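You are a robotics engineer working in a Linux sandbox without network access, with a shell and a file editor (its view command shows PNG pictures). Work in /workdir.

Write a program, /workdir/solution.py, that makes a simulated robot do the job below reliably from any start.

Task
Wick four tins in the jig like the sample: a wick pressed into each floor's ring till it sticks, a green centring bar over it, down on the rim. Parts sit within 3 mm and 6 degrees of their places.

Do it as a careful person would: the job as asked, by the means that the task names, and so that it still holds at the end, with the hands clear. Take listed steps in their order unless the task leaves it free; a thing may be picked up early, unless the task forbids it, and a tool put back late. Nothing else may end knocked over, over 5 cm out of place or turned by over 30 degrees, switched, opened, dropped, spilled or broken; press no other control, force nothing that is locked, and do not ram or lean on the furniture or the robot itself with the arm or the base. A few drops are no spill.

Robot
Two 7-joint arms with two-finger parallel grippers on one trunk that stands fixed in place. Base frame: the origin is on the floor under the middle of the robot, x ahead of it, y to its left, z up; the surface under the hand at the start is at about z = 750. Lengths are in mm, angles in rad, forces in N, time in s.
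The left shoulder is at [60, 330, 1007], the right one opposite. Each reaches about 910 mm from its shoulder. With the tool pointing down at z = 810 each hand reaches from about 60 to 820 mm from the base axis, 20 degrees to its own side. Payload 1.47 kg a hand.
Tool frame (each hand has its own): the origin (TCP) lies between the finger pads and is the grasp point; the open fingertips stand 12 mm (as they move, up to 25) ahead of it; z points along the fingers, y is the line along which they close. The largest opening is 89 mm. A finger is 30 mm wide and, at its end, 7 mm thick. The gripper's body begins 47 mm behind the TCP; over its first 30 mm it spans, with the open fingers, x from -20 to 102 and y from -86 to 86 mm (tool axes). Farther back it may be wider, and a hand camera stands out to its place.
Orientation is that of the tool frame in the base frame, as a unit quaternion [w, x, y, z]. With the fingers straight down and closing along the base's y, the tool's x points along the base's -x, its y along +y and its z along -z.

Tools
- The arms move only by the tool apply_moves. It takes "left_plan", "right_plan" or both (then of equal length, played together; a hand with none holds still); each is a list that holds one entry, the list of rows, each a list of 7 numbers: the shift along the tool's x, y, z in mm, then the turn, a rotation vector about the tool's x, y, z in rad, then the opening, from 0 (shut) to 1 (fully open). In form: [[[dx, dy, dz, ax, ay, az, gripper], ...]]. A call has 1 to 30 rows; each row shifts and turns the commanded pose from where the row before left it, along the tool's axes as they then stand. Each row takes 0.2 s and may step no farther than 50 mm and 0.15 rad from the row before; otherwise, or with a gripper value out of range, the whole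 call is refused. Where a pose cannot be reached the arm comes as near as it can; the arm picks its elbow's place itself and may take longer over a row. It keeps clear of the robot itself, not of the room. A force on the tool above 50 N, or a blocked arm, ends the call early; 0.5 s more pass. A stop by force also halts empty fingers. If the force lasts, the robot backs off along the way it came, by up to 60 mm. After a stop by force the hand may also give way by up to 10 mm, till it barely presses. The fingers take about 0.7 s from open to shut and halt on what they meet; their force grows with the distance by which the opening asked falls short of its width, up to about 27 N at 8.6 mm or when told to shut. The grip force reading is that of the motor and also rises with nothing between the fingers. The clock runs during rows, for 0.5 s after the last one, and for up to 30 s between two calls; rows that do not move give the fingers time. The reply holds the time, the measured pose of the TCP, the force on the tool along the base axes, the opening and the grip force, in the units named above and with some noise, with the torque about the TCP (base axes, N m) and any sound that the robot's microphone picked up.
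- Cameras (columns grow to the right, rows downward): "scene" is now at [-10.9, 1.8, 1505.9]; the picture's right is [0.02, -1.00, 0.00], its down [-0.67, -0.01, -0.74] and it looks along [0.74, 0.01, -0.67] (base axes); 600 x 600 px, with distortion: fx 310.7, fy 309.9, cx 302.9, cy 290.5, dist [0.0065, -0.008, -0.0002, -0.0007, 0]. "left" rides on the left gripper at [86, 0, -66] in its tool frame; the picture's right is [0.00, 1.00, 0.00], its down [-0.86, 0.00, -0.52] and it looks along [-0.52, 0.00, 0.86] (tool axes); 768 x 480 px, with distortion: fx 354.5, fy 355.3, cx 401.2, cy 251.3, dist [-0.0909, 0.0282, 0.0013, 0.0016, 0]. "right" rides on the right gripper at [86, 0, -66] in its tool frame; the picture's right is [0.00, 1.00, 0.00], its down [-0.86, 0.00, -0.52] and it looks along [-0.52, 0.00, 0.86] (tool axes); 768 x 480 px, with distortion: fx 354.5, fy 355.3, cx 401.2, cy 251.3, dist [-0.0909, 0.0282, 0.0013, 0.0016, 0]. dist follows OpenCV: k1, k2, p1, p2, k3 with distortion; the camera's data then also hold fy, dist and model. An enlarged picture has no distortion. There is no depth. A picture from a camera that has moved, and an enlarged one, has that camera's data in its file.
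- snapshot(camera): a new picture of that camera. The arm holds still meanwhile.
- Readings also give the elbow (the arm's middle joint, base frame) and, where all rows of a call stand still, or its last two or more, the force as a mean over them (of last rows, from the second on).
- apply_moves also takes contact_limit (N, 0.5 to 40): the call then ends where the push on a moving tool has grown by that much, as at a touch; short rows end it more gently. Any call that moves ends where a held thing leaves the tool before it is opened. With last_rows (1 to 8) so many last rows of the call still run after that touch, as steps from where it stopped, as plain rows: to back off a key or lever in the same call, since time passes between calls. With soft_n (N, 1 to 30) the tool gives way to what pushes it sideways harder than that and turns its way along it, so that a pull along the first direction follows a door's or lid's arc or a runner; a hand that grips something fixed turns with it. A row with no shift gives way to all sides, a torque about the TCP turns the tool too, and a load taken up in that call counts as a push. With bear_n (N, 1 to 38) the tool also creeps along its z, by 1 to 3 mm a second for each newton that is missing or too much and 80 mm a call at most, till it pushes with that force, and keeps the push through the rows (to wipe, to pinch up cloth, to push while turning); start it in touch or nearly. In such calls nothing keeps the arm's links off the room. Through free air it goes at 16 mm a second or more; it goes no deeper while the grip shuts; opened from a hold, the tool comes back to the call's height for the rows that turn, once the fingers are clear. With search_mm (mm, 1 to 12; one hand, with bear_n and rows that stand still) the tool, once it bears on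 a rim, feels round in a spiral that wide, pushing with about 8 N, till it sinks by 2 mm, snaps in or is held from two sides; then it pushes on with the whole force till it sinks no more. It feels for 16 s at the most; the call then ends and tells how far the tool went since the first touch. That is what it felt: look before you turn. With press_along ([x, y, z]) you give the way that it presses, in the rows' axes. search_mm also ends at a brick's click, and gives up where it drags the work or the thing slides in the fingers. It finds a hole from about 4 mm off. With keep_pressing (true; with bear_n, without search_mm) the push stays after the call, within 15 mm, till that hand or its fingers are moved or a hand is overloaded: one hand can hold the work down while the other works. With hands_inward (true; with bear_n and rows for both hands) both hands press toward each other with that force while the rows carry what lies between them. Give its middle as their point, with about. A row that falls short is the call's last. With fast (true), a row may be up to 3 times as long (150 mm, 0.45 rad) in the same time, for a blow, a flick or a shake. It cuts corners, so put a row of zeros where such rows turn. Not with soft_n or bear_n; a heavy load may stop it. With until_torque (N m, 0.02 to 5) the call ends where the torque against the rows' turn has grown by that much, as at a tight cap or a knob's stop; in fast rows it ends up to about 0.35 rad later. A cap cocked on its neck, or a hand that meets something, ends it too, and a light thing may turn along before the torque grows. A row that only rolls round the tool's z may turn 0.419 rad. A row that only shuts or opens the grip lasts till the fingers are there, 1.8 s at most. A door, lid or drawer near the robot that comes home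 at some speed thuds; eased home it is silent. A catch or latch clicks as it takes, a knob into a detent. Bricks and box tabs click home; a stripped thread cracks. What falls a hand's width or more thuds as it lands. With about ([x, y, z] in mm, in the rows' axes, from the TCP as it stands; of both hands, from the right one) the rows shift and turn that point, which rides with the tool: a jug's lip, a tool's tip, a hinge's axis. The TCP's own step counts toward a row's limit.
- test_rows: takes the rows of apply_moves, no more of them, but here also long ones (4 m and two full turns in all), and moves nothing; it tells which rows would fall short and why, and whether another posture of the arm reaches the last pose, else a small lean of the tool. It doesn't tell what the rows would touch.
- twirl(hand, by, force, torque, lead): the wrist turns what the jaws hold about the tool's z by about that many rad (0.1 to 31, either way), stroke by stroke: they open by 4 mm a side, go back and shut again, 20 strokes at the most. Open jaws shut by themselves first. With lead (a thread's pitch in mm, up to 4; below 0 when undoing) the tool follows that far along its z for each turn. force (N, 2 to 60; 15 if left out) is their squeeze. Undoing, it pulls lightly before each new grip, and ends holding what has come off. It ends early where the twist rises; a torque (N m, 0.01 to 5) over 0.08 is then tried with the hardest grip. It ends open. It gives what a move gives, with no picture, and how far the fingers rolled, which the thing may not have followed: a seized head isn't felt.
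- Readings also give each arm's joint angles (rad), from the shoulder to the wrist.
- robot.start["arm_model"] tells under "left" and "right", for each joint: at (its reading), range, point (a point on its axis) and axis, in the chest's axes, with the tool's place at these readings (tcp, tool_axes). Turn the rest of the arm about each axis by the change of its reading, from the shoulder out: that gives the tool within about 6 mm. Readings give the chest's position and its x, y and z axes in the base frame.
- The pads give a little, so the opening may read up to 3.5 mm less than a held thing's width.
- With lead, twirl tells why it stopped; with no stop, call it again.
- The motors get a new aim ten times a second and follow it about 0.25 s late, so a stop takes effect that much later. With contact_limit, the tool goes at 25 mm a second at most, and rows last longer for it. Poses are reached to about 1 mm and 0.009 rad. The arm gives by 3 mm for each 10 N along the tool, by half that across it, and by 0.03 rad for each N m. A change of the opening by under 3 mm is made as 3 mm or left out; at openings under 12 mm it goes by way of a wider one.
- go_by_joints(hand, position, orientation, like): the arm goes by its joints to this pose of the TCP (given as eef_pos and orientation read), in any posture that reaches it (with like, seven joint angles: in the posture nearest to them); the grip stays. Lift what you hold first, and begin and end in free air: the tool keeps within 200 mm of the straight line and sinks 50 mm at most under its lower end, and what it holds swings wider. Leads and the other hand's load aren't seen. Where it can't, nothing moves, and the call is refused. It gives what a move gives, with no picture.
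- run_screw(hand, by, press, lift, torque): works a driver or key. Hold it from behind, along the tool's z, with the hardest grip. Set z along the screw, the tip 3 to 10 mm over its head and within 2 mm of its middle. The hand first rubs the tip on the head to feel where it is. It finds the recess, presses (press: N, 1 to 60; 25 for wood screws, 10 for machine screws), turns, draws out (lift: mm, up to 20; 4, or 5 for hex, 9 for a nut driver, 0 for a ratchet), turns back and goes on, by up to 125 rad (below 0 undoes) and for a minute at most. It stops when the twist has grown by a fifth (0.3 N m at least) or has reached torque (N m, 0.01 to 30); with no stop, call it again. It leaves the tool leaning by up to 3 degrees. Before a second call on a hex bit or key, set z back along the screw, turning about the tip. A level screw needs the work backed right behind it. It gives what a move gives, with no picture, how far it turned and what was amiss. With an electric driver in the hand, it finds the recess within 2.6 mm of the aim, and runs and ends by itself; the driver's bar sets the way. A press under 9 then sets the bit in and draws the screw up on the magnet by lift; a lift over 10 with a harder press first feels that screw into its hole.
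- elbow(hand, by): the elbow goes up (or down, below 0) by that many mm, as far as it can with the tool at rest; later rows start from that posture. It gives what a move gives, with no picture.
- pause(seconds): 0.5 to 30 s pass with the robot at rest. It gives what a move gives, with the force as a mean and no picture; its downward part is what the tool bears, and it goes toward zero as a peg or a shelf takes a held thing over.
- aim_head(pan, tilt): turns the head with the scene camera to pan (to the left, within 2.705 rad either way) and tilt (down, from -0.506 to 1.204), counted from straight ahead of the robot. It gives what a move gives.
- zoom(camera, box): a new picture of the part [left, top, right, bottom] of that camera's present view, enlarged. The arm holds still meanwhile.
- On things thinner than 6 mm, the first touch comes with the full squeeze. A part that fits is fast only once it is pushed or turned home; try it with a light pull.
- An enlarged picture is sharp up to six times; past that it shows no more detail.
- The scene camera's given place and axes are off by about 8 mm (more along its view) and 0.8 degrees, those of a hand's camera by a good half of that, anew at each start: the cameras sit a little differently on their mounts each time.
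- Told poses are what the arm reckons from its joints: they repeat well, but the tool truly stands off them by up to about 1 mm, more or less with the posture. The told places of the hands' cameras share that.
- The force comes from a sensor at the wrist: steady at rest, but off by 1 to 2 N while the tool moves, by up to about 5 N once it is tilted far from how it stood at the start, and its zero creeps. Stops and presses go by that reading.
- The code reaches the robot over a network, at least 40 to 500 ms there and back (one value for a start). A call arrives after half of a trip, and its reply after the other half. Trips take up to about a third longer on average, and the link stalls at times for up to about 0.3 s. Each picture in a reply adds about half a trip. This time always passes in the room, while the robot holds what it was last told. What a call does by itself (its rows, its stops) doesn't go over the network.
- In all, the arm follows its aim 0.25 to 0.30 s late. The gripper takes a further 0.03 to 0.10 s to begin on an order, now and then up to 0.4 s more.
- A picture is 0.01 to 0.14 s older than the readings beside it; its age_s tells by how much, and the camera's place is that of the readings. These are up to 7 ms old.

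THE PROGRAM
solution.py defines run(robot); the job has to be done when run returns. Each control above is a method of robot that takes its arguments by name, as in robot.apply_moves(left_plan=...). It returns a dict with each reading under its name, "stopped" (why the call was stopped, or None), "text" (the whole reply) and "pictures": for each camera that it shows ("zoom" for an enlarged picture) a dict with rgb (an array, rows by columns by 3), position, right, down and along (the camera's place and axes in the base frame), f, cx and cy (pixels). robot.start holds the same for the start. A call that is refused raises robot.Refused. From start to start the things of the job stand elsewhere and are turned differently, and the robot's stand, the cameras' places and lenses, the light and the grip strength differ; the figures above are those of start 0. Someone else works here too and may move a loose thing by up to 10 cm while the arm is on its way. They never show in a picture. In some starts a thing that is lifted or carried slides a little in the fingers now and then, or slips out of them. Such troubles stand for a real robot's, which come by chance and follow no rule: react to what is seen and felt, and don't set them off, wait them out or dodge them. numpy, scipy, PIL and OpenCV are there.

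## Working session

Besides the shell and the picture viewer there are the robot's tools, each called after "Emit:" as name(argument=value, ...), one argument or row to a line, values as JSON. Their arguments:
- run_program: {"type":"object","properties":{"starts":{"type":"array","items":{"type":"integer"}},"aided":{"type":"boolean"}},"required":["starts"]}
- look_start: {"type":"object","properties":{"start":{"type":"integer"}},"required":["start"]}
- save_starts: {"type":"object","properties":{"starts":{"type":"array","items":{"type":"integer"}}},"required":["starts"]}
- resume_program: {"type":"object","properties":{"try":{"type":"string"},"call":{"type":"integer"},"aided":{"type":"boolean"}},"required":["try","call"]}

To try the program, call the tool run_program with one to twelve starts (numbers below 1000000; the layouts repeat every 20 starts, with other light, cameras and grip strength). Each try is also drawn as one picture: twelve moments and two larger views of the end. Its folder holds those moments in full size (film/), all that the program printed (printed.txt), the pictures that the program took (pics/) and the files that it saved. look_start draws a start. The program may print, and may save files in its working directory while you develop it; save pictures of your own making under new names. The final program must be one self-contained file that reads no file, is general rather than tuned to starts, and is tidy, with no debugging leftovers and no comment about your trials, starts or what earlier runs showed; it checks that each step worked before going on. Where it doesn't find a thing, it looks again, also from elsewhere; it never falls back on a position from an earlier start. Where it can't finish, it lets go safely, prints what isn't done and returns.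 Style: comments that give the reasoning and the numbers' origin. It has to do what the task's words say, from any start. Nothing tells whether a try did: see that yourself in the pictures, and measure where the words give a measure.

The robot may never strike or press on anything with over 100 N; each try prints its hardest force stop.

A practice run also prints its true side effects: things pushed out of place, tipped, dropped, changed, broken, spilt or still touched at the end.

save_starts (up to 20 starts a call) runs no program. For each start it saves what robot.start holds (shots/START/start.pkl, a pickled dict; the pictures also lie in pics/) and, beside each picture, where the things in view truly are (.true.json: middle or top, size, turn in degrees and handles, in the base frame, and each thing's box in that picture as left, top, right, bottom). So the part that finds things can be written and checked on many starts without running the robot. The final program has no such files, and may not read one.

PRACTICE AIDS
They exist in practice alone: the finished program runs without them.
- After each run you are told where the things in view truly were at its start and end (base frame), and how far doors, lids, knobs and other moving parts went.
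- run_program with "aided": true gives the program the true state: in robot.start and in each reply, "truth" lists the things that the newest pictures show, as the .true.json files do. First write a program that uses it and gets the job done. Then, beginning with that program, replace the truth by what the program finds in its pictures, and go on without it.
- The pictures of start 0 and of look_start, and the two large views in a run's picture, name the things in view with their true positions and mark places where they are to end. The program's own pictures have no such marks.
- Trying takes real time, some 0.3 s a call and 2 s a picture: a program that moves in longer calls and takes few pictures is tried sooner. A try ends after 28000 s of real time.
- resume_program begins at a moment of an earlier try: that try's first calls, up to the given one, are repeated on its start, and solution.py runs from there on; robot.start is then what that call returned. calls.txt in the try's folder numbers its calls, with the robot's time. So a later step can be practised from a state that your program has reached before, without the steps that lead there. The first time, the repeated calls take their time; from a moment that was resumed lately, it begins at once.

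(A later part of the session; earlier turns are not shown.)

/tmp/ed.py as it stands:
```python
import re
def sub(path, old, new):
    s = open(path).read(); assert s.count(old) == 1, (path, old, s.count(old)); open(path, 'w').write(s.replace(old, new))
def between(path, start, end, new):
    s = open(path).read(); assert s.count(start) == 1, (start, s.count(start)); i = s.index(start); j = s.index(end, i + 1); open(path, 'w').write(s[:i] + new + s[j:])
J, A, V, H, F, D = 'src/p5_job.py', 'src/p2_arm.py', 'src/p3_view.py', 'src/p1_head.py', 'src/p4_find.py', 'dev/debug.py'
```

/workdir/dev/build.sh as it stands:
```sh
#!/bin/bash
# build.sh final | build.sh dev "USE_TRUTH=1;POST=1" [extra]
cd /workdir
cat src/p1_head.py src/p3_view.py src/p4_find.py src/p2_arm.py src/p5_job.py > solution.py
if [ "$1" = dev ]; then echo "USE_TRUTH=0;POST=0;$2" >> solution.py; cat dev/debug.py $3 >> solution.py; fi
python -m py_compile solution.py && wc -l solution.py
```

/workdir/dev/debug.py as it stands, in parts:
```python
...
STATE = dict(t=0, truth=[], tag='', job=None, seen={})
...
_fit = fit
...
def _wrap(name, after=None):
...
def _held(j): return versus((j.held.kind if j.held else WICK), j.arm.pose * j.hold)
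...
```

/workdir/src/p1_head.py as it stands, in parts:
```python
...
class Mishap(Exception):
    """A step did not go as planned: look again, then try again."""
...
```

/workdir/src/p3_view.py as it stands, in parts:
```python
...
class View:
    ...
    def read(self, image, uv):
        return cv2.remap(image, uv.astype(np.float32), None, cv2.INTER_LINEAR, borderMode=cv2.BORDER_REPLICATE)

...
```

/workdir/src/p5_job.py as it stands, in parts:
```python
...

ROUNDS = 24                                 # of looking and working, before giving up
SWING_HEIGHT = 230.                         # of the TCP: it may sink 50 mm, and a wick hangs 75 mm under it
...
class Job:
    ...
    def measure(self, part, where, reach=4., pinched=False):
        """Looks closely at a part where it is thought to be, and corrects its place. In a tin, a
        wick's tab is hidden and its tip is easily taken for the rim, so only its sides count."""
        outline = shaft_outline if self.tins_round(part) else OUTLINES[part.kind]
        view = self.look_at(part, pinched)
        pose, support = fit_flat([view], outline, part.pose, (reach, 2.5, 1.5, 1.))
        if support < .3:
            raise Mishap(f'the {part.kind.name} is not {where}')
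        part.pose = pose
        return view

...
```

```bash
cd /workdir; cat src/p3_view.py
```

```text
# ------------------------------------------------------------------------- measuring by edges

# Colours are handled as logarithms, so that a step across an edge does not depend on the light:
# brightness, red over blue (table and wood against metal), green over the other two.
LIGHT, WARM, LIME = np.eye(3)
ANY = np.full(3, np.nan)                    # an edge of whatever colours
PAIR = np.zeros(3)                          # two such edges, a wick's stick apart

Edges = namedtuple('Edges', 'points out along cue')     # cue: what may rise outward across the edge


class View:
    """A hand camera's picture. `fix` corrects the camera's seat: shift and turn, in tool axes."""

    def __init__(self, picture, tool, opening, fix):
        self.told, self.tool, self.rims = picture, tool, []
        smooth = cv2.GaussianBlur(picture['rgb'].astype(np.float32), (0, 0), .7)
        r, g, b = np.log(smooth + 12).transpose(2, 0, 1)        # 12 keeps the darks' grain small
        self.colour = np.dstack([(r + g + b) / 3, r - b, 2 * g - r - b])
        self.clear = np.zeros(r.shape, np.uint8)
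        self.clear[2:-2, 2:-2] = 1
        self.correct(fix)
        margin = 1. if np.any(fix) else 5.
        for box in finger_boxes(opening):
            self.hide(tool(box + margin * np.sign(box - box.mean(0))))

    def correct(self, fix):
        told, R = self.told, self.tool.R
        self.origin = np.asarray(told['position']) + R @ fix[:3]
        self.axes = np.array([told['right'], told['down'], told['along']]) @ rot(R @ fix[3:]).T

    def hide(self, points):
        """Leaves out of account what the hull of these points covers."""
        corners = np.clip(self.project(points), -1e4, 1e4).astype(np.int32)
        cv2.fillConvexPoly(self.clear, cv2.convexHull(corners), 0)

    def project(self, points):
        told = self.told
        q = (points - self.origin) @ self.axes.T
        depth = np.maximum(q[..., 2], 1.)
        x, y = q[..., 0] / depth, q[..., 1] / depth
        if told.get('dist') is not None:
            k1, k2, p1, p2, k3 = told['dist']
            r2 = np.minimum(x * x + y * y, 2.5)         # the lens model ends with the picture
            k = 1 + r2 * (k1 + r2 * (k2 + r2 * k3))
            x, y = (x * k + 2 * p1 * x * y + p2 * (r2 + 2 * x * x),
                    y * k + p1 * (r2 + 2 * y * y) + 2 * p2 * x * y)
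        return np.stack([told['f'] * x + told['cx'], told.get('fy', told['f']) * y + told['cy']], -1)

    def rays(self, uv):
        told = self.told
        lens = np.array([[told['f'], 0, told['cx']], [0, told.get('fy', told['f']), told['cy']], [0, 0, 1]])
        flat = cv2.undistortPoints(uv[:, None].astype(float), lens, np.array(told['dist'], float))[:, 0]
        return np.c_[flat, np.ones(len(uv))] @ self.axes

    @cached_property
    def lines(self):
        """Thin cream lines: per pixel a vector of their contrast, at twice their angle."""
        total = 0
        for angle in np.arange(8) * np.pi / 8:
            left, right = (self.colour - cv2.warpAffine(self.colour, np.c_[np.eye(2), 3 * heading(angle + side)[:2]],
                                                        self.clear.shape[::-1], borderMode=cv2.BORDER_REPLICATE)
                           for side in (np.pi / 2, -np.pi / 2))
            total += np.sqrt(np.maximum(np.sum(left * right, 2), 0))[..., None] * heading(2 * angle)[:2] / 2
        light, warm, lime = self.colour.transpose(2, 0, 1)
        cream = (light > 4.5) & (np.abs(warm - .4) < .36) & (np.abs(lime - .25) < .35)
        return cv2.GaussianBlur((total * cream[..., None]).astype(np.float32), (0, 0), .8)

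    def read(self, image, uv):
        return cv2.remap(image, uv.astype(np.float32), None, cv2.INTER_LINEAR, borderMode=cv2.BORDER_REPLICATE)

    def pixels(self, uv):
        """Colours at a 2-D array of picture positions, and whether each is in sight."""
        return self.read(self.colour, uv), self.read(self.clear, uv) > 0

    def sample(self, points):
        return self.pixels(self.project(points))

    def sees(self, point):
        return self.sample(point[None, None])[1].all()

    def behind_wall(self, points):
        """Whether the line of sight crosses the wall of one of the upright tins in `rims`."""
        hidden, sight = np.zeros(points.shape[:-1], bool), self.origin - points
        for rim in self.rims:
            low = (points - rim)[..., :2]
            way = sight[..., :2] * np.maximum(rim[2] - points[..., 2:], 0) / sight[..., 2:]
            share = np.clip(-np.sum(low * way, -1) / (np.sum(way * way, -1) + 1e-9), 0, 1)[..., None]
            ends, nearest = np.linalg.norm([low, low + way], axis=-1), np.linalg.norm(low + share * way, axis=-1)
            hidden |= (nearest < RIM_RADIUS) & (ends.max(0) > RIM_RADIUS)
        return hidden

    def pixel_size(self, points):
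        return np.maximum((points - self.origin) @ self.axes[2], 40.) / self.told['f']


def circle(centre, radius, cue, n=60):
    out = np.array([heading(a) for a in np.arange(n) * 2 * np.pi / n])
    return Edges(centre + radius * out, out, np.cross(UP, out), np.tile(cue, (n, 1)))


def straight(middle, out, along, spots, cue):
    return Edges(middle + np.outer(spots, along), *(np.tile(v, (len(spots), 1)) for v in (out, along, cue)))


def join(parts):
    return Edges(*(np.concatenate(column) for column in zip(*parts)))


def placed(outline, pose, eye):
    """The outline of a thing at this pose, in the base frame."""
    edges = outline(pose.inverse()(eye))
    return Edges(pose(edges.points), edges.out @ pose.R.T, edges.along @ pose.R.T, edges.cue)


def only(edges, mask):
    return Edges(*(column[mask] for column in edges))


def facing(edges, eye):
    """Per edge point, the slope by which the eye lies outward of it."""
    sight = eye - edges.points
    return np.sum(sight * edges.out, 1) / np.maximum(sight[:, 2], 1.)


# Each outline gives a part's visible edges in its own frame, for an eye in that frame.

def pocket_centres():
    return np.array([[x, y, 0.] for x, y in product((1, -1), repeat=2)]) * POCKET_PITCH / 2


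def jig_outline(eye, mouths=True, filled=(False,) * 4):
    """The jig's frame is in the middle of its top. Only edges that face away are crisp, but
    a pocket with a tin in it has a dark mouth all round, and no bore to be seen."""
    parts = []
    for k, (centre, full) in enumerate(zip(pocket_centres(), filled)):
        out, along = heading(k * np.pi / 2), heading((k + 1) * np.pi / 2)
        side = straight(out * JIG_HALF, out, along, np.linspace(-72, 72, 24), -LIME)
        bore, mouth = circle(centre - CHAMFER * UP, BORE, LIGHT, 48), circle(centre, MOUTH, LIGHT, 48)
        parts += [only(side, facing(side, eye) < 0), only(bore, (facing(bore, eye) < .7) & (not full)),
                  only(mouth, (facing(mouth, eye) < .3) & mouths | full)]
    return join(parts)


def jig_outline_with(tins, jig):
    return partial(jig_outline, filled=[any(apart(centre, tin.pose.p) < 10 for tin in tins) for centre in jig(pocket_centres())])


def mouth_outline(eye):
    """A pocket with a tin in it, from the middle of its floor: the near side shows as a dark arc."""
    mouth = circle((JIG_TOP - POCKET_FLOOR) * UP, MOUTH, LIGHT, 120)
    return only(mouth, mouth.out @ unit(at(eye, 0)) > .1)


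def tin_outline(eye):
    return circle(TIN_HEIGHT * UP, RIM_RADIUS, WARM, 90)


def far_rim_outline(eye):
    """From afar, the lower edge of the grey lip would be taken for the rim's near side."""
    rim = tin_outline(eye)
    return only(rim, facing(rim, eye) < .25)


def shaft_outline(eye, start=52.):
    """The stick's sides from `start` up. Over 52 mm neither a tin nor a bar hides them."""
    return straight(0 * UP, unit(np.cross(UP, eye)), UP, np.linspace(start, WICK_LENGTH - 4, 30), PAIR)


def stick_outline(eye, start=52.):
    near, side = unit(at(eye, 0)), unit(np.cross(UP, eye))
    tip = straight(WICK_LENGTH * UP - STICK_WIDTH / 2 * near, UP - near, side, np.linspace(-.5, .5, 12), ANY)
    return join([shaft_outline(eye, start), tip])


def wick_outline(eye):
    """The tab's near side is left out: there its thickness shows as a second edge."""
    tab = circle(TAB_TOP * UP, TAB_RADIUS, ANY)
    return join([only(tab, tab.out @ unit(at(eye, 0)) < .4), stick_outline(eye, 12.)])


def bar_outline(eye):
    """The silhouette, clear of its round corners, and the hole or the funnel that is in sight."""
    blur = .002 * np.linalg.norm(eye)           # what is dark shows smaller by most of a pixel
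    cue = LIGHT + LIME * (unit(eye)[2] > .87)           # within 30 degrees one may see through the hole
    holes = circle(BAR_TOP * UP, BAR_HOLE - blur, cue, 48), circle(0 * UP, BAR_FUNNEL - blur, LIGHT, 48)
    parts = [hole for hole, way in zip(holes, (UP, -UP)) if unit(eye) @ way > .5]
    half = np.array([BAR_HALF, BAR_SIDE, (BAR_TOP - BOSS) / 2])
    for k, s, t in product((0, 1), (1, -1), (1, -1)):
        a, b, along = s * (Y, X)[k], t * UP, (X, Y)[k]
        centre = (BAR_TOP + BOSS) / 2 * UP + (half - .3 - blur * (t < 0)) * (a + b)     # .3: chamfer
        if ((eye - centre) @ a > 0) != ((eye - centre) @ b > 0):
            edge = straight(centre, a + b, along, np.arange(4 - half[k], half[k] - 3.9, (2.5, 1)[k]), -LIME)
            past_boss = np.abs(edge.points[:, 0]) - BOSS_HALF
            edge.points[(past_boss < 0) & (t < 0), 2] -= BOSS
            parts.append(only(edge, np.abs(past_boss) > 2))
    return join(parts)


OUTLINES = {TIN: tin_outline, WICK: wick_outline, BAR: bar_outline}
FAR_OUTLINES = {**OUTLINES, TIN: far_rim_outline}


def find_edges(view, pose, edges, reach):
    """Seeks the strongest colour step within `reach` mm across each edge point."""
    points = pose(edges.points)
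    uv = view.project(points)
    tangent = unit(view.project(pose(edges.points + .1 * edges.along)) - uv)
    normal = np.stack([tangent[:, 1], -tangent[:, 0]], 1)
    normal *= np.sign(np.sum(normal * (view.project(pose(edges.points + .1 * edges.out)) - uv), 1))[:, None]
    size = view.pixel_size(points)[:, None]
    n, stick = int(np.clip(reach / size.mean(), 2, 80)) + 1, np.round(STICK_WIDTH / size).astype(int)
    offsets = np.arange(-2 * n - stick.max() - 4, 2 * n + stick.max() + 5) / 2      # in pixels
    spots = uv[:, None] + offsets[:, None] * normal[:, None]
    clear = view.pixels(spots)[1]
    profile = np.mean([view.pixels(spots + k * tangent[:, None])[0] for k in (-1.5, 0, 1.5)], 0)
    slope = 2 * ndimage.gaussian_filter1d(profile, 1.6, axis=1, order=1)
    rise, steep = np.max(slope * edges.cue[:, None], 2), np.linalg.norm(slope, axis=2)
    left, right = (np.take_along_axis(steep, (np.arange(len(offsets)) + k) % len(offsets), 1) for k in (-stick, stick))
    rise = np.where(edges.cue.any(1)[:, None], np.where(np.isnan(rise), steep, rise), np.sqrt(left * right))
    rise *= ndimage.minimum_filter1d(clear, 5, axis=1)
    peak = rise * (rise >= ndimage.maximum_filter1d(rise, 3, axis=1)) * (np.abs(offsets) <= n)
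    best = np.clip(np.argmax(peak * (1 - .5 * (offsets / (n + 2)) ** 2), 1), 1, len(offsets) - 2)
    rows = np.arange(len(points))
    a, b, c = (rise[rows, best + k] for k in (-1, 0, 1))
    shift = offsets[best] + np.clip(.25 * (a - c) / np.minimum(a - 2 * b + c, -1e-9), -.5, .5)
    seen = clear[:, len(offsets) // 2] & ~view.behind_wall(points)
    weight = np.clip(peak[rows, best] / .04 - .25, 0, 1) * seen     # grain stays under 0.01 a pixel
    return uv + shift[:, None] * normal, normal * size, weight, seen


def fit(views, outline, place, spread, reaches):
    """Moves place(x) till the outline lies on the pictures' edges, seeking in ever narrower bands.

    `spread` says how far each unknown may be expected to be from zero. Gives x and the share of
    the outline in sight that found an edge.
    """
    spread = np.asarray(spread, float)
    x = np.zeros(len(spread))
    for reach in reaches:
        pose = place(x)
        edges = [outline(pose.inverse()(view.origin)) for view in views]
        found = [find_edges(view, pose, e, reach) for view, e in zip(views, edges)]
        weight, seen = (np.concatenate([f[k] for f in found]) for k in (2, 3))

        def gaps(x):
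            pose = place(x)
            return np.concatenate([np.sum((view.project(pose(e.points)) - f[0]) * f[1], 1)
                                   for view, e, f in zip(views, edges, found)])

        scale = max(reach / 5, .15)
        for widen in (3, 2, 1, 1, 1, 1):        # Gauss-Newton, false edges weighed down by degrees
            gap = gaps(x)
            J = np.stack([(gaps(x + d) - gap) * 1e3 for d in np.diag(spread * 1e-3)], 1)
            w = weight / (1 + (gap / (scale * widen)) ** 2) / (4 * scale) ** 2
            x = x - spread * np.linalg.solve(J.T @ (J * w[:, None]) + np.eye(len(x)),
                                             J.T @ (w * gap) + x / spread)
    pixel = np.mean([np.linalg.norm(f[1][0]) for f in found])
    tolerance = max(.35, 1.2 * pixel) + .6 * (len(views) > 1)   # the arm's postures disagree a little
    return x, np.sum(weight * (np.abs(gaps(x)) < tolerance)) / max(seen.sum(), .4 * len(seen))


def fit_flat(views, outline, pose, reaches=(5., 2.5, 1.)):
    """Fits a thing that stands level at a known height."""
    def place(x):
        return pose.moved(at(x, 0), x[2] * UP)
    x, support = fit(views, outline, place, [5, 5, .1], reaches)
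    return place(x), support


def fit_free(views, outline, pose, reaches=(5., 2.5, 1.)):
    def place(x):
        return pose.moved(x[:3], x[3:])
    x, support = fit(views, outline, place, [5, 5, 5, .15, .15, .15], reaches)
    return place(x), support


def calibrate(views, jig, doubt):
    """Fits the jig and the camera's seat together, to views taken with the hand turned all round.

    The seat is off by some 5 mm and half a degree. The faint mouths of the pockets join in only
    at the end, lest they be taken for the bores next to them.
    """
    fix = np.zeros(6)
    for mouths, reaches in ((False, (12., 8., 5., 3.)), (True, (1.5, 1., .7))):
        def place(x):
            for view in views:
                view.correct(fix + x[4:])
            return jig.moved(x[:3], x[3] * UP)
        x, support = fit(views, lambda eye: jig_outline(eye, mouths), place,
                         [doubt, doubt, doubt / 3, doubt / 200, 5, 5, 5, .01, .01, .01], reaches)
        jig, fix = place(x), fix + x[4:]
    return jig, fix, support
```

```bash
cd /workdir; cat src/p4_find.py; cat dev/debug.py; cat dev/sum.sh dev/chaos.sh
```

```text
# ---------------------------------------------------------------------------- finding things

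AREA = np.array([[-330., -560.], [200., 560.]])         # round the jig's middle
SAMPLE_PLACE, SAMPLE_HALF = np.array([200., 75., 0.]), np.array([65., 170.])   # its strip behind the jig
SURE, LEAST = .62, .5                       # scores: look-alikes stay under the second


class Plan:
    """Resamples pictures onto a level grid, on which a part has its true size and shape."""

    def __init__(self, views, low, high, step=1.5):
        self.views, self.step = views, step
        x, y = np.mgrid[low[0]:high[0]:step, low[1]:high[1]:step]
        self.grid = np.dstack([x, y, 0 * x]).astype(np.float32)

    def layers(self, z):
        return [view.sample(self.grid + z * UP) for view in self.views]

    def offsets(self, radius):
        n = int(radius / self.step)
        return np.mgrid[-n:n + 1, -n:n + 1] * self.step

    def pool(self, layers, measure):
        """The sum of a measure of colour over the views that see each cell, and their number."""
        return sum(measure(colour) * clear for colour, clear in layers), sum(1. * clear for _, clear in layers)

    def mean(self, pooled, kernel):
        kernel = kernel / np.abs(kernel).sum()
        total, seen = fftconvolve(pooled[0], kernel, 'same').real, fftconvolve(pooled[1], np.abs(kernel), 'same')
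        return total / np.maximum(seen, .7)

    def contrast(self, layers, cue, disc, ring):
        """By how much the cue is greater in a ring round each cell than in a disc on it."""
        pooled, r = self.pool(layers, lambda colour: colour @ cue), np.hypot(*self.offsets(ring[1]))
        return self.mean(pooled, 1. * ((r >= ring[0]) & (r <= ring[1]))) - self.mean(pooled, 1. * (r <= disc))

    def roundness(self, layers, radius, blur=1.5):
        """How well the edges round each cell run along a circle of this radius, from -1 to 1."""
        def direction(colour):
            slope = cv2.Sobel(colour, cv2.CV_32F, 0, 1) + 1j * cv2.Sobel(colour, cv2.CV_32F, 1, 0)
            doubled = (slope / 8) ** 2 @ np.ones(3, np.float32)     # squared: the step's sign drops out
            return doubled / (np.abs(doubled) + .03 ** 2)
        x, y = self.offsets(radius + 3 * blur)
        kernel = np.exp(-.5 * ((np.hypot(x, y) - radius) / blur) ** 2 - 2j * np.arctan2(y, x))
        return self.mean(self.pool(layers, direction), kernel)

    def peaks(self, score, least, spacing, z, yaws=0.):
        """The score's peaks, each with its pose."""
        score, yaws, found = score.copy(), yaws + 0 * score, []
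        while score.max() > least and len(found) < 12:
            cell = np.unravel_index(np.argmax(score), score.shape)
            found.append((score[cell], Pose(self.grid[cell] + z * UP, rot(yaws[cell] * UP))))
            score[np.linalg.norm(self.grid - self.grid[cell], axis=2) < spacing] = -1
        return found


def find_jig(plan, table):
    """Four circles on a square: empty pockets, or the rims of tins in them."""
    z = table + JIG_TOP
    rings = np.maximum(plan.roundness(plan.layers(z), (BORE + MOUTH) / 2, 2.),
                       plan.roundness(plan.layers(table + POCKET_FLOOR + TIN_HEIGHT), RIM_RADIUS, 2.))
    yaws = np.radians(np.arange(-45, 45, 2))
    scores = np.array([np.min([ndimage.shift(rings, -(rot(yaw * UP) @ c)[:2] / plan.step, order=0)
                               for c in pocket_centres()], 0) for yaw in yaws])
    return [pose for _, pose in plan.peaks(scores.max(0), .15, 150, z, yaws[scores.argmax(0)])[:1]]


def spot_tins(plan, foot):
    """Rims that are greyer inside than their surroundings, and not black like the dishes."""
    layers = plan.layers(foot + TIN_HEIGHT)
    grey, dark = (plan.contrast(layers, cue, 24, (33, 42)) for cue in (WARM, LIGHT))
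    return plan.peaks(plan.roundness(layers, RIM_RADIUS) * (grey > .12) * (dark < .8), .25, 45, foot)


def spot_tabs(plan, foot):
    """Grey discs on the yellow plate, on the table or on wood."""
    layers = plan.layers(foot + TAB_TOP)
    grey = plan.contrast(layers, WARM, 6, (9, 13))
    return plan.peaks(plan.roundness(layers, TAB_RADIUS, 1.) * np.clip(grey / .15, 0, 1), .2, 14, foot)


def spot_bars(plan, foot):
    """Green rectangles of the bar's size with no green round them."""
    green = plan.pool(plan.layers(foot + BAR_TOP - 4), lambda c: np.clip((c @ (LIME - WARM) - .25) / .3, 0, 1))
    x, y = plan.offsets(BAR_HALF + 14)
    share, yaws, scores = green[0] / np.maximum(green[1], 1), np.radians(np.arange(0, 180, 7.5)), []
    for yaw in yaws:
        outside = np.maximum(np.abs(x * np.cos(yaw) + y * np.sin(yaw)) - BAR_HALF,
                             np.abs(y * np.cos(yaw) - x * np.sin(yaw)) - BAR_SIDE)
        inside, fringe = outside < 0, np.abs(outside - 4) < 4
        scores.append(cv2.filter2D(share, -1, inside / inside.sum() - fringe / fringe.sum()))
    return plan.peaks(np.max(scores, 0), .3, 25, foot, yaws[np.argmax(scores, 0)])


def stick_evidence(views, middles, axes, spots):
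    """How much it looks like a stick at the spots along each of some lines, from 0 to 1."""
    points = middles[:, None] + spots[:, None] * axes[:, None]
    total, count = 0, 0
    for view in views:
        uv = view.project(points).astype(np.float32)
        run = (uv[:, -1] - uv[:, 0]) @ [1, 1j]
        lines, clear = view.read(view.lines, uv), view.read(view.clear, uv) > 0
        clear[clear] = ~view.behind_wall(points[clear])
        along = (lines @ [1, 1j] * np.exp(-2j * np.angle(run))[:, None]).real
        weight = clear * np.clip(np.abs(run) / np.ptp(spots) * 3, 0, 1)[:, None]    # end-on, it is a dot
        total, count = total + weight * np.clip(along / .12 - .15, 0, 1), count + weight
    return total / (count + .5)


def spot_sticks(views, table):
    """Wicks that lie anyhow. A thin cream line in one picture is swept through the heights at
    which its ends could be, till it falls on such a line in the other pictures too."""
    heights = table + np.array(list(product(np.arange(1, 100, 3.), repeat=2))).T[..., None]
    found = []
    for view in views:
        strong = (np.linalg.norm(view.lines, axis=2) > .1).astype(np.uint8) * view.clear
        segments = cv2.HoughLinesP(strong, 1, np.pi / 180, 40, minLineLength=30, maxLineGap=3)
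        for ends in [] if segments is None else segments.reshape(-1, 2, 2):
            rays = view.rays(ends)[:, None]
            a, b = view.origin + rays * (heights - view.origin[2]) / rays[..., 2:]
            fits = np.linalg.norm(b - a, axis=1) < WICK_LENGTH + 5
            if fits.any():
                middles, axes = (a + b)[fits] / 2, unit(b - a)[fits]
                score = stick_evidence(views, middles, axes, np.linspace(-24, 24, 7)).mean(1)
                found += [(score.max(), middles[score.argmax()], axes[score.argmax()])]
    spots, poses = np.arange(-100., 101), []
    template = np.r_[np.ones(46), np.full(20, 2.), np.full(10, -3.)] / 86       # foot + 10 to past the tip
    for _, middle, axis in (line for line in found if line[0] > .25):
        for axis in (axis, -axis):
            score = np.correlate(stick_evidence(views, middle[None], axis[None], spots)[0], template)
            poses.append((score.max(), Pose(middle + (spots[score.argmax()] - 10) * axis, swing_onto(UP, axis))))
    return poses


# Per kind: its search, and the heights over the table at which it stands off the jig and on it.
SEARCHES = {TIN: (spot_tins, [0], [POCKET_FLOOR, JIG_TOP]),
            WICK: (spot_tabs, [0, PLATE_TOP], [POCKET_FLOOR, POCKET_FLOOR + TIN_FLOOR, JIG_TOP]),
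            BAR: (spot_bars, [0, PLATE_TOP], [JIG_TOP, 35, POCKET_FLOOR + TIN_HEIGHT - BOSS])}


class Stock:
    """Finds the parts in pictures from above: the four of each kind that fit the pictures best."""

    def __init__(self, views, jig):
        self.views, self.jig, self.table = views, jig, jig.p[2] - JIG_TOP
        self.plan, self.parts = Plan(views, jig.p[:2] + AREA[0], jig.p[:2] + AREA[1]), []
        for view in views:
            view.rims = []
        for kind in ORDER:
            self.parts += [part for part in self.find(kind)[:4] if part.score > LEAST]
            for view in views:
                view.rims = [tin.pose(TIN_HEIGHT * UP) for tin in self.of(TIN)]

    def of(self, kind):
        return [part for part in self.parts if part.kind is kind]

    def complete(self):
        """Whether all twelve stand upright and were seen well, from two places at least."""
        return sum(part.score > SURE and part.pose.tilt < .05 and len(self.seeing(part)) > 1
                   for part in self.parts) == 12

    def refined(self, views, jig):
        """The pictures disagree by a millimetre or two, as the arm's postures do. So each camera is
        shifted till the jig and the plainest parts fall into place, and then all is sought anew."""
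        for view in views:
            marks = [(FAR_OUTLINES[part.kind], part.pose) for part in self.parts
                     if part.kind is not WICK and part.score > SURE and part.pose.tilt < .01 and view.sees(part.middle)]
            edges = join([placed(*mark, view.origin) for mark in marks + [(jig_outline_with(self.of(TIN), jig), jig)]])
            x, _ = fit([view], lambda eye: edges, lambda x: Pose(0 * UP).moved(x[:3], x[3] * UP, view.origin),
                       [2, 2, 2, .005], (4., 2., 1.))
            view.origin, view.axes = view.origin - x[:3], view.axes @ rot(x[3] * UP)
        return Stock(views, jig)

    def on_jig(self, p, margin=0.):
        return np.abs(self.jig.inverse()(p)[:2]).max() < JIG_HALF + margin

    def plausible(self, part):
        """In the work area, not the sample, and neither in the table nor in mid-air."""
        offset, height = (part.middle - self.jig.p)[:2], part.points[:, 2].min() - self.table
        return (np.all(offset > AREA[0]) and np.all(offset < AREA[1])
                and np.any(np.abs(offset - SAMPLE_PLACE[:2]) > SAMPLE_HALF)
                and -5 < height < (65 if self.on_jig(part.middle, 30) else 20))

    def seeing(self, part):
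        return [view for view in self.views if view.sees(part.middle)]

    def best(self, parts, count, spacing):
        """The best ones, leaving out those that mostly stand in line with a better one."""
        kept = []
        for part in sorted(filter(self.plausible, parts), key=lambda part: -part.score):
            sights = [unit(part.middle - view.origin) for view in self.seeing(part)]
            if sights and len(kept) < count and all(
                    np.median(np.linalg.norm(np.cross(sights, other.middle - part.middle), axis=1)) > spacing
                    for other in kept):
                kept.append(part)
        return kept

    def fitted(self, guess, fitter, reaches):
        kind, views = guess.kind, self.seeing(guess)
        if not views:
            return Part(kind, guess.pose, 0.)
        potted = kind is WICK and any(apart(tin.pose.p, guess.pose.p) < TIN_RADIUS for tin in self.parts)
        outline = stick_outline if potted and fitter is fit_flat else FAR_OUTLINES[kind]
        pose, score = fitter(views, outline, guess.pose, reaches)
        if kind is WICK:
            evidence = stick_evidence(views, pose.p[None], pose.R[None, :, 2], np.arange(52 if potted else 30, 87., 2))[0]
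            score = np.sqrt(score * max(evidence[:-6].mean() - evidence[-4:].mean(), 0))
        if kind is BAR and abs(pose.R[2, 2]) < .5:
            score -= .3 * shows_hole(views, pose)
        on_plate = abs(pose.p[2] - self.table - PLATE_TOP) < 1          # near ties go to what is usual
        score -= .08 * (pose.tilt > .01) + .05 * (fitter is fit_free) + .05 * on_plate * (-1 if kind is WICK else 1)
        if kind is TIN and min(apart(pose.p, centre) for centre in self.jig(pocket_centres())) < 4:
            score *= 1.3                        # a bar may hide a quarter of its rim
        if kind is not BAR:                     # round parts get their y level, to be pinched along it
            pose = Pose(pose.p, rot(bearing(pose.R[:, 2]) * UP) @ rot(pose.tilt * Y))
        return Part(kind, pose, score)

    def find(self, kind):
        search, off, on = SEARCHES[kind]
        guesses = [Part(kind, pose, score) for level in off + on for score, pose in search(self.plan, self.table + level)
                   if self.on_jig(pose.p) == (level in on)]
        guesses = sorted(filter(self.plausible, guesses), key=lambda guess: -guess.score)[:14]
        if kind is TIN:
            guesses += [Part(TIN, Pose(at(centre, self.table + POCKET_FLOOR))) for centre in self.jig(pocket_centres())]
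        if kind is WICK:
            guesses += [Part(WICK, tin.pose.moved(TIN_FLOOR * UP)) for tin in self.parts]
        if kind is BAR:
            guesses = [rolled(guess, k * np.pi / 2) for guess in guesses for k in range(4)]
        found = self.best([self.fitted(guess, fit_flat, (5., 3., 2.)) for guess in guesses], 6, kind.spacing)
        if sum(part.score > .85 for part in found) < 4:
            rough = [self.fitted(guess, fit_free, (8., 5., 3.)) for guess in self.slanted(kind, found)]
            found += [self.fitted(part, fit_free, (5., 3., 2.)) for part in rough if part.score > .2]
        return self.best(found, 7, kind.spacing)

    def slanted(self, kind, found):
        """Guesses for parts that rest on nothing level."""
        if kind is WICK:
            sticks = [Part(WICK, pose, score) for score, pose in spot_sticks(self.views, self.table)]
            return [guess for way in (1, -1)    # either end may be the foot
                    for guess in self.best([s for s in sticks if way * s.pose.R[:, 2] @ [1, 1, 3] > 0], 14, 5)]
        return [Part(kind, part.pose.moved(0, pitch * np.cross(UP, part.pose.R[:, 0]), part.middle)) for part in found
                for pitch in ((0, .5, -.5) if kind is BAR else [0])]


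def shows_hole(views, bar):
    """Whether there is a dark spot amid the side that is taken to lie on top, as a share of the views."""
    side = BAR_SIDE * np.sign(bar.R[2, 1])
    face = bar([[(x, side, BAR_TOP / 2 + z) for x in range(-6, 7)] for z in range(-4, 5)])
    lights = [view.sample(face)[0] @ LIGHT for view in views]
    return np.mean([np.max(np.median(light, 1) - light.min(1)) > .5 for light in lights])


def rolled(bar, angle):
    """The bar turned about its length, resting at the same level."""
    turned = Part(BAR, bar.pose.moved(0, angle * bar.pose.R[:, 0], bar.middle))
    return Part(BAR, turned.pose.moved((bar.points[:, 2].min() - turned.points[:, 2].min()) * UP))

# ===== dev layer =====
import json as _json, time as _time, traceback as _tb
_log = open('log.txt', 'w'); _meta = open('meta.jsonl', 'w')
np.set_printoptions(precision=1, suppress=True, linewidth=250)
STATE = dict(t=0, truth=[], tag='', job=None, seen={})
NAMES = {'tin': 'candle tin', 'wick': 'tabbed wick', 'bar': 'centring bar'}
def LOG(*a): _log.write(' '.join(map(str, a)) + '\n'); _log.flush()
def true_near(kind, p):
    l = [t for t in STATE['truth'] if t['name'] == NAMES[kind.name]]
    return min(l, key=lambda t: np.linalg.norm(np.array(t['centre']) - p)) if l else None
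def versus(kind, pose):
    c = pose(UP * {'tin': 21, 'wick': 38, 'bar': 8}[kind.name]); t = true_near(kind, c)
    return f"[{kind.name} {pose.p} tilt {np.degrees(pose.tilt):.1f}" + (f" err {c - t['centre']} truetilt {t['tilt']}]" if t else "]")
def _tl(q): return np.round(Rotation.from_quat([*q[1:], q[0]]).as_matrix()[:2, 2] * 1e3).astype(int).tolist()
class Spy:
    def __init__(s, r): s.r = r; s.start = r.start; s.Refused = r.Refused; s.n = 0
    def __getattr__(s, name):
        def call(**k):
            rep = getattr(s.r, name)(**k); s.n += 1
            STATE['t'] = rep.get('t', STATE['t']); STATE['truth'] = rep.get('truth') or STATE['truth']; STATE['n'] = s.n
            if name == 'apply_moves':
                side = 'left' if 'left_plan' in k else 'right'
                LOG(f"    #{s.n} {side[0]} t={rep['t']} n={len(k[side+'_plan'][0])} at={rep[side+'_eef_pos']} F={rep[side+'_force']} op={rep[side+'_opening']} tl={_tl(rep[side+'_orientation'])} M={rep[side+'_torque']} J={np.round(rep[side+'_joint angles'],1)}",
                    {a: b for a, b in k.items() if a in ('bear_n', 'contact_limit')} or '', (rep['stopped'] or '')[:90], *[l[:200] for l in rep['text'].split('\n') if 'reach' in l or 'sound' in l or 'hear' in l])
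            return rep
        return call
_look = Arm.look
def look(self, points=None):
    v = _look(self, points); q = Rotation.from_matrix(self.pose.R).as_quat()
    job = STATE['job']
    _meta.write(_json.dumps(dict(tag=STATE['tag'], n=STATE['n'], t=STATE['t'], side=self.side, p=self.pose.p.tolist(), q=[q[3], *q[:3]], opening=self.opening, fix=self.fix.tolist(),
                                 jig=job.jig and [*job.jig.p, job.jig.yaw], hold=job.hold and [*job.hold.p, *rotvec(job.hold.R)], truth=STATE['truth'])) + '\n'); _meta.flush()
    LOG(f"    #{STATE['n']} PIC {STATE['tag']}")
    return v
Arm.look = look
_fit = fit
def fit(*a, **k):
    r = _fit(*a, **k); STATE['fit'] = f"x={np.array2string(r[0], precision=2)} sup={r[1]:.2f}"; return r
def _wrap(name, after=None):
    f = getattr(Job, name)
    def g(self, *a, **k):
        STATE['job'] = self; old = STATE['tag']; STATE['tag'] = name + ''.join(' ' + x.kind.name for x in a if isinstance(x, Part)) + ''.join(' ' + x for x in a if isinstance(x, str))
        tag = STATE['tag']; t0 = _time.process_time()
        try: r = f(self, *a, **k)
        except Mishap as m:
            LOG(f"!! {tag}: {m}", STATE.get('fit')); raise
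        finally: STATE['tag'] = old
        LOG(f"{tag} ({_time.process_time() - t0:.1f}s):", after(self, r, *a) if after else '')
        return r
    setattr(Job, name, g)
def _held(j): return versus((j.held.kind if j.held else WICK), j.arm.pose * j.hold)
def _g(arm, t): return f"{arm.side} {t.p} turn {arm.turn_of(t):.2f} lean {yaw_and_lean(t.R)[1]:.2f}"
_wrap('find_and_calibrate', lambda j, r: f"{j.jig.p} yaw {j.jig.yaw:.3f} fix {j.left.fix[:3]} {j.left.fix[3:]*1e3} right {j.right.fix[:3]} {j.right.fix[3:]*1e3} {STATE['fit'][-8:]}")
_wrap('take_stock', lambda j, r, *a: '\n  loose ' + '\n        '.join(versus(p.kind, p.pose) + f' {p.score:.2f}' for p in j.loose) + '\n  seated ' + '\n         '.join(' '.join(versus(p.kind, p.pose) + f' {p.score:.2f}' for p in k.parts.values()) for k in j.pockets))
_wrap('follow_jig', lambda j, r, *a: f"{r} {j.jig.p} yaw {j.jig.yaw:.3f} {STATE['fit']}")
_wrap('measure', lambda j, r, p, *a: versus(p.kind, p.pose) + ' ' + STATE['fit'])
_wrap('check_hold', lambda j, r: _held(j) + ' ' + STATE['fit'])
_wrap('choose_grasp', lambda j, r, arm, p, g: r[0] and f"{_g(arm, r[0].tool)} jaws {r[0].jaws} goal {r[1].p}")
_wrap('sight', lambda j, r, t: f"{STATE['fit']}")
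_wrap('off_centre', lambda j, r, t: f"{_f(j, r)} {STATE['fit'][-8:]}")
def _f(j, v, R=None): return np.round(((j.arm.aim.R if R is None else R).T @ at(v, 0))[:2], 1).tolist()
def _surveyed(j, r, k, parts):
    s = f"stick {np.round(k.stick[:2], 2).tolist()} {STATE['fit'][-8:]}"
    if BAR in parts:
        w, t, part = parts[WICK], parts[TIN], parts[BAR]; R = part.pose.R
        s = f"FINAL {j.pockets.index(k) + 1} hole-stick {_f(j, part.pose(16 * UP) - w.pose.p, R)} hole-tin {_f(j, part.pose.p - t.pose.p, R)} tin {_f(j, t.pose.p - k.floor.p, R)} dz {part.pose.p[2] - t.pose.p[2] - 36:.1f} tilt {R[2, 0] * 1e3:.0f},{R[2, 1] * 1e3:.0f} stick {_f(j, k.stick, R)}"
    return s
_wrap('survey', _surveyed)
_wrap('approach', lambda j, r, p, g: _note(f" |{min(range(4), key=lambda k: apart(j.pockets[k].floor.p, p.pose.p)) + 1}") if j.tins_round(p) else '')
_wrap('find_tab', lambda j, r: _held(j) + ' ' + STATE['fit'])
_wrap('lower', lambda j, r, f, *a: f"over {r:.1f} {_held(j)} {STATE['fit']}")
def _note(t): STATE['presses'] = STATE.get('presses', '') + t; return t
_press = Arm.press
def press(self, f, idle):
    _press(self, f, idle); j = STATE['job']; now = self.pose * j.hold; pocket = min(j.pockets, key=lambda k: apart(k.floor.p, now.p))
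    _note(' ' + str(j.pockets.index(pocket) + 1)); LOG(f"press F {self.force} idle {idle} over {self.pose.R.T @ (now.p - pocket.place_of(WICK).p)} " + versus(WICK, now))
Arm.press = press
_wrap('lifts_tin', lambda j, r, t: _note('+' if r else '-'))
for _n in ('set_tin', 'set_wick', 'set_bar', 'shift', 'free_hand', 'put_down', 'scan'): _wrap(_n)
_cp = Arm.change_posture
def change_posture(self, *a):
    LOG('change_posture', self.side); _note(' cp'); return _cp(self, *a)
Arm.change_posture = change_posture

def rock_test(job, pocket):
    """Lifts the tin with its bar on and tilts it both ways: a loose wick rocks by 4 degrees. Needs the aid."""
    arm, tin, bar = job.left, pocket.parts[TIN], pocket.parts[BAR]
    STATE['tag'] = 'pm'
    options = [Pose(tin.pose(28 * UP) - PINCH * attitude(y, l)[:, 2], attitude(y, l)) for y in (bar.pose.yaw, bar.pose.yaw + np.pi) for l in (0, .1, -.1, .2, -.2, .3, -.3)]
    tool = min(options, key=lambda t: abs(arm.turn_of(t) - 1.9) + 9 * (not arm.reaches(t.moved(50 * UP))) + 5 * abs(yaw_and_lean(t.R)[1]))
    arm.grip = .76; job.travel(job.hover(tool)); arm.line(tool, 20.); arm.settle(tool); job.close_on(tin, 58.); job.held = None
    arm.rise(100, 15.); up = arm.aim
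    up = up.moved(-heading(arm.azimuth(up.p)) * max(apart(up.p, arm.shoulder) - 450, 0)); arm.line(up, 15.)
    total = []
    for way in (1, -1):
        d = []
        for a in (.5, .57, .64):
            goal = up.moved(0, way * a * up.R[:, 1]); arm.play([arm.aim.moved(0, rotvec(goal.R @ arm.aim.R.T) * k / 12) for k in range(1, 13)] if a == .5 else [goal])
            arm.look()
            t, w = true_near(TIN, arm.pose.p), true_near(WICK, arm.pose.p); d.append(w['tilt'] - t['tilt'])
        total.append(np.mean(d)); arm.play([arm.aim.moved(0, rotvec(up.R @ arm.aim.R.T) * k / 12) for k in range(1, 13)])
    arm.line(job.hand_for(pocket.floor.p + 100 * UP), 15.); arm.line(job.hand_for(pocket.floor.p + 16 * UP), 15.); arm.settle(job.hand_for(pocket.floor.p + 16 * UP))
    job.lower(pocket.floor.p[2] - .5, 2.5, 8.); job.let_go(tin, pocket.floor.p[2]); arm.line(job.hover(arm.aim), 20.)
    for k in (WICK, BAR): pocket.parts[k].pose = Pose(at(tin.pose.p, pocket.parts[k].pose.p[2]), pocket.parts[k].pose.R)
    return f"{'S' if sum(total) < 2 else 'x'}({total[0]:.1f},{total[1]:.1f})"

def post_mortem(job):
    res = ''
    job.use(job.left)
    for pocket in job.pockets:
        try: res += ' ' + (rock_test(job, pocket) if BAR in pocket.parts else '?')
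        except Mishap as m: res += ' !'; LOG('PM', m); job.free_hand()
    return res

CHAOS = globals().get('CHAOS', {})
_rng = np.random.default_rng(globals().get('SEED', 0))
_play = Arm.play
def play(self, poses, **o):
    job = STATE['job']
    if CHAOS and job and job.held and self.grip == 0 and 'bear_n' not in o and STATE.get('drops', 0) < CHAOS.get('most', 99):
        way = np.linalg.norm(np.diff([q.p for q in [self.aim] + poses], axis=0), axis=1)
        hit = np.nonzero((_rng.random(len(poses)) < CHAOS.get(job.held.kind.name, 0) * np.minimum(way / 20 + .1, 1)) & (way > 1.) & np.array([(q * job.hold).p[2] > job.table + 19 for q in poses]))[0]
        if len(hit):
            k = hit[0]; STATE['drops'] = STATE.get('drops', 0) + 1
            if k and _play(self, poses[:k], **o): return True
            LOG('DROP', versus(job.held.kind, self.pose * job.hold), 'from jig', (self.pose * job.hold).p - job.jig.p); _note(' D' + job.held.kind.name[0])
            self.grip = (self.opening + 7) / 89
            try: _play(self, (poses[k:k + 2] if not o else []) + [self.aim if o else poses[k:k + 2][-1]] * 2)
            except Mishap: pass
            self.jaws(0.)
            raise Mishap('chaos')
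    return _play(self, poses, **o)
Arm.play = play

def run(robot):
    job = Job(Spy(robot)); STATE['job'] = job
    global _rng; _rng = np.random.default_rng(int(abs(job.left.pose.p[0] * 10 + job.right.pose.p[1] * 1000)) + globals().get('SEED', 0))
    finish(job)

def finish(job):
    try:
        job.work(); job.report()
        print('presses', STATE.get('presses'), 't', STATE['t'], 'cpu', round(_time.process_time()))
        LOG('END', [versus(p.kind, p.pose) for k in job.pockets for p in k.parts.values()])
        if POST: print('bonds', post_mortem(job))
    except Exception:
        print(_tb.format_exc()[-900:]); LOG(_tb.format_exc())
#!/bin/bash
for r in "$@"; do echo "== $r"; grep -h -E "FINAL|^!!|^PM|Traceback" runs/$r/log.txt | sed -E 's/^survey[^F]*FINAL//' | cut -c1-170; done
#!/bin/bash
# what each drop led to
for r in "$@"; do echo "== $r"; grep -v "^    #" runs/$r/log.txt | awk '/^DROP/{print substr($0,1,150)} /^!! (set_|shift|take)/{ if ($0 !~ /chaos/) print substr($0,1,110)} /^shift/{print} /loose|^        \[/{ if ($0 !~ /^         \[/ && ($0 !~ /tilt 0\.[0-9] err \[ *-?[01]\.[0-9]* +-?[01]\.[0-9]* +-?[012]\.[0-9]*\] truetilt 0\]/) && $0 ~ /err/) print "     " substr($0,9,120)}' | uniq | head -${N:-40}; done
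```

```bash
cd /workdir; cp -r src dev/src_ctx11; python - <<'E'
exec(open('/tmp/ed.py').read())
sub(J, """        if support < .3:
            raise Mishap(f'the {kind.name} is not seen in the fingers')""", """        if support < .45:
            raise Mishap(f'the {kind.name} is not seen in the fingers')""")
sub(J, "ROUNDS = 24 ", "ROUNDS = 36 ")
sub(D, """    r = _fit(*a, **k); STATE['fit'] =""", """    r = _fit(*a, **k); STATE.setdefault('sups', []).append(round(float(r[1]), 2)); STATE['fit'] =""")
sub(D, """        tag = STATE['tag']; t0 = _time.process_time()""", """        tag = STATE['tag']; t0 = _time.process_time(); STATE['sups'] = []""")
sub(D, """_wrap('check_hold', lambda j, r: _held(j) + ' ' + STATE['fit'])""", """_wrap('check_hold', lambda j, r: _held(j) + f" first {STATE['sups'][0]} best {max(STATE['sups'])}")""")
E
dev/build.sh dev "CHAOS=dict(tin=0,wick=.035,bar=.035,most=6);SEED=1"
```

```text
1780 solution.py
```

Emit:
run_program(
  starts=[17,18],
  aided=true,
)

```text
start 17: the program ran to its end; ended at 1723 s after 1131 calls; force stops 0; side effects: none; picture: runs/066_start17/film.png
truly, at the start (base frame, mm): wicking jig middle [565.0, 201.0, 761.0], turned 0.0 degrees; candle tin middle [597.0, 489.0, 771.0], turned -163.0 degrees; tabbed wick middle [555.0, 37.0, 796.0], turned -83.0 degrees; centring bar middle [413.0, 142.0, 758.0], turned -25.0 degrees; candle tin middle [427.0, 354.0, 771.0], turned 177.0 degrees; tabbed wick middle [560.0, -1.0, 796.0], turned -83.0 degrees; centring bar middle [419.0, 250.0, 758.0], turned 49.0 degrees; candle tin middle [527.0, 361.0, 771.0], turned -18.0 degrees; tabbed wick middle [564.0, -39.0, 796.0], turned -83.0 degrees; centring bar middle [446.0, 5.0, 758.0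], turned 158.0 degrees; candle tin middle [502.0, 617.0, 771.0], turned 174.0 degrees; tabbed wick middle [569.0, -77.0, 796.0], turned -83.0 degrees; centring bar middle [442.0, -87.0, 758.0], turned 62.0 degrees; wick plate middle [559.0, -20.0, 754.0], turned -83.0 degrees
truly, at the end (base frame, mm): wicking jig middle [565.0, 201.0, 761.0], turned 0.0 degrees; candle tin middle [516.0, 249.0, 783.0], turned 169.0 degrees; tabbed wick middle [613.0, 248.0, 803.0], turned -130.0 degrees; centring bar middle [516.0, 249.0, 806.0], turned -89.0 degrees; candle tin middle [516.0, 154.0, 783.0], turned 156.0 degrees; centring bar middle [612.0, 248.0, 806.0], turned 91.0 degrees; candle tin middle [612.0, 153.0, 783.0], turned -37.0 degrees; tabbed wick middle [612.0, 153.0, 803.0], turned -139.0 degrees; centring bar middle [612.0, 153.0, 806.0], turned 91.0 degrees; candle tin middle [612.0, 248.0, 783.0], turned 124.0 degrees; tabbed wick middle [517.0, 154.0, 803.0], turned -71.0 degrees; centring bar middle [517.0, 154.0, 806.0], turned 90.0 degrees; wick plate middle [559.0, -20.0, 754.0], turned -83.0 degrees; metal sheet middle [779.0, -38.0, 751.0], turned -93.0 degrees; candle jar middle [839.0, 49.0, 798.0], turned -20.0 degrees; scent strip middle [924.0, -238.0, 750.0], turned 8.0 degrees
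Looking again, since chaos.
Looking again, since chaos.
Looking again, since chaos.
Looking again, since chaos.
Looking again, since chaos.
Looking again, since chaos.
All four tins are wicked.
presses  Dw 1+ Dw Dw Dw Dw 2- 2- 2- Dw |2- 2+ 3+ 4- 4+ |1- 1+ |2+ |3- 3+ |4- 4+ t 1722.5 cpu 357

start 18: the program ran to its end; ended at 5108 s after 2650 calls; force stops 0; side effects: none; picture: runs/066_start18/film.png
truly, at the start (base frame, mm): wicking jig middle [615.0, 190.0, 761.0], turned -90.0 degrees; candle tin middle [640.0, 528.0, 771.0], turned 144.0 degrees; tabbed wick middle [630.0, 17.0, 796.0], turned -86.0 degrees; centring bar middle [478.0, 67.0, 758.0], turned 87.0 degrees; candle tin middle [535.0, 477.0, 771.0], turned -157.0 degrees; tabbed wick middle [633.0, -21.0, 796.0], turned -86.0 degrees; centring bar middle [467.0, 307.0, 758.0], turned -43.0 degrees; candle tin middle [441.0, 408.0, 771.0], turned 11.0 degrees; tabbed wick middle [636.0, -59.0, 796.0], turned -86.0 degrees; centring bar middle [545.0, -75.0, 758.0], turned 175.0 degrees; candle tin middle [611.0, 364.0, 771.0], turned 82.0 degrees; tabbed wick middle [639.0, -97.0, 796.0], turned -86.0 degrees; centring bar middle [532.0, -149.0, 758.0], turned -86.0 degrees; sample board middle [793.0, 328.0, 793.0], turned -97.0 degrees; wick plate middle [632.0, -40.0, 754.0], turned -86.0 degrees; record card middle [798.0, 514.0, 751.0], turned -88.0 degrees
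truly, at the end (base frame, mm): wicking jig middle [615.0, 190.0, 761.0], turned -90.0 degrees; candle tin middle [661.0, 237.0, 783.0], turned 113.0 degrees; tabbed wick middle [662.0, 237.0, 803.0], turned -69.0 degrees; centring bar middle [478.0, 67.0, 758.0], turned 87.0 degrees; candle tin middle [567.0, 238.0, 783.0], turned 177.0 degrees; tabbed wick middle [600.0, 372.0, 754.0], turned -12.0 degrees; centring bar middle [467.0, 307.0, 758.0], turned -43.0 degrees; candle tin middle [662.0, 142.0, 783.0], turned -18.0 degrees; tabbed wick middle [636.0, -59.0, 796.0], turned -86.0 degrees; centring bar middle [545.0, -75.0, 758.0], turned 175.0 degrees; candle tin middle [567.0, 141.0, 783.0], turned 62.0 degrees; tabbed wick middle [639.0, -97.0, 796.0], turned -86.0 degrees; centring bar middle [532.0, -149.0, 758.0], turned -86.0 degrees; wick plate middle [632.0, -40.0, 754.0], turned -86.0 degrees; metal sheet middle [829.0, -88.0, 751.0], turned -93.0 degrees; candle jar middle [889.0, -1.0, 798.0], turned -20.0 degrees
truly, parts that move: spray button slides from 0 (shut) to 4 (open) mm: -0 at the start, -0 to -0 on the way, -0 at the end
Looking again, since chaos.
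Looking again, since chaos.
Looking again, since chaos.
Looking again, since the left arm fell short.
Looking again, since the left arm fell short.
Looking again, since the left arm fell short.
Looking again, since the left arm fell short.
Looking again, since the left arm fell short.
Looking again, since the left arm fell short.
Looking again, since the left arm fell short.
Looking again, since the left arm fell short.
Looking again, since the left arm fell short.
Looking again, since the left arm fell short.
Looking again, since the left arm fell short.
Looking again, since the left arm fell short.
Looking again, since the left arm fell short.
Looking again, since the left arm fell short.
Looking again, since the left arm fell short.
Looking again, since the left arm fell short.
Looking again, since the left arm fell short.
Looking again, since the left arm fell short.
Looking again, since the left arm fell short.
Looking again, since the left arm fell short.
Looking again, since the left arm fell short.
Looking again, since the left arm fell short.
Looking again, since the left arm fell short.
Looking again, since the left arm fell short.
Looking again, since the left arm fell short.
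Looking again, since the left arm fell short.
Looking again, since the left arm fell short.
Looking again, since the left arm fell short.
Looking again, since the left arm fell short.
Looking again, since the left arm fell short.
Looking again, since the left arm fell short.
Looking again, since the left arm fell short.
Not done: wick 2, wick 3, wick 4, bar 1, bar 2, bar 3, bar 4
presses  Dw 1+ Dw cp Dw t 5107.8 cpu 2002
```

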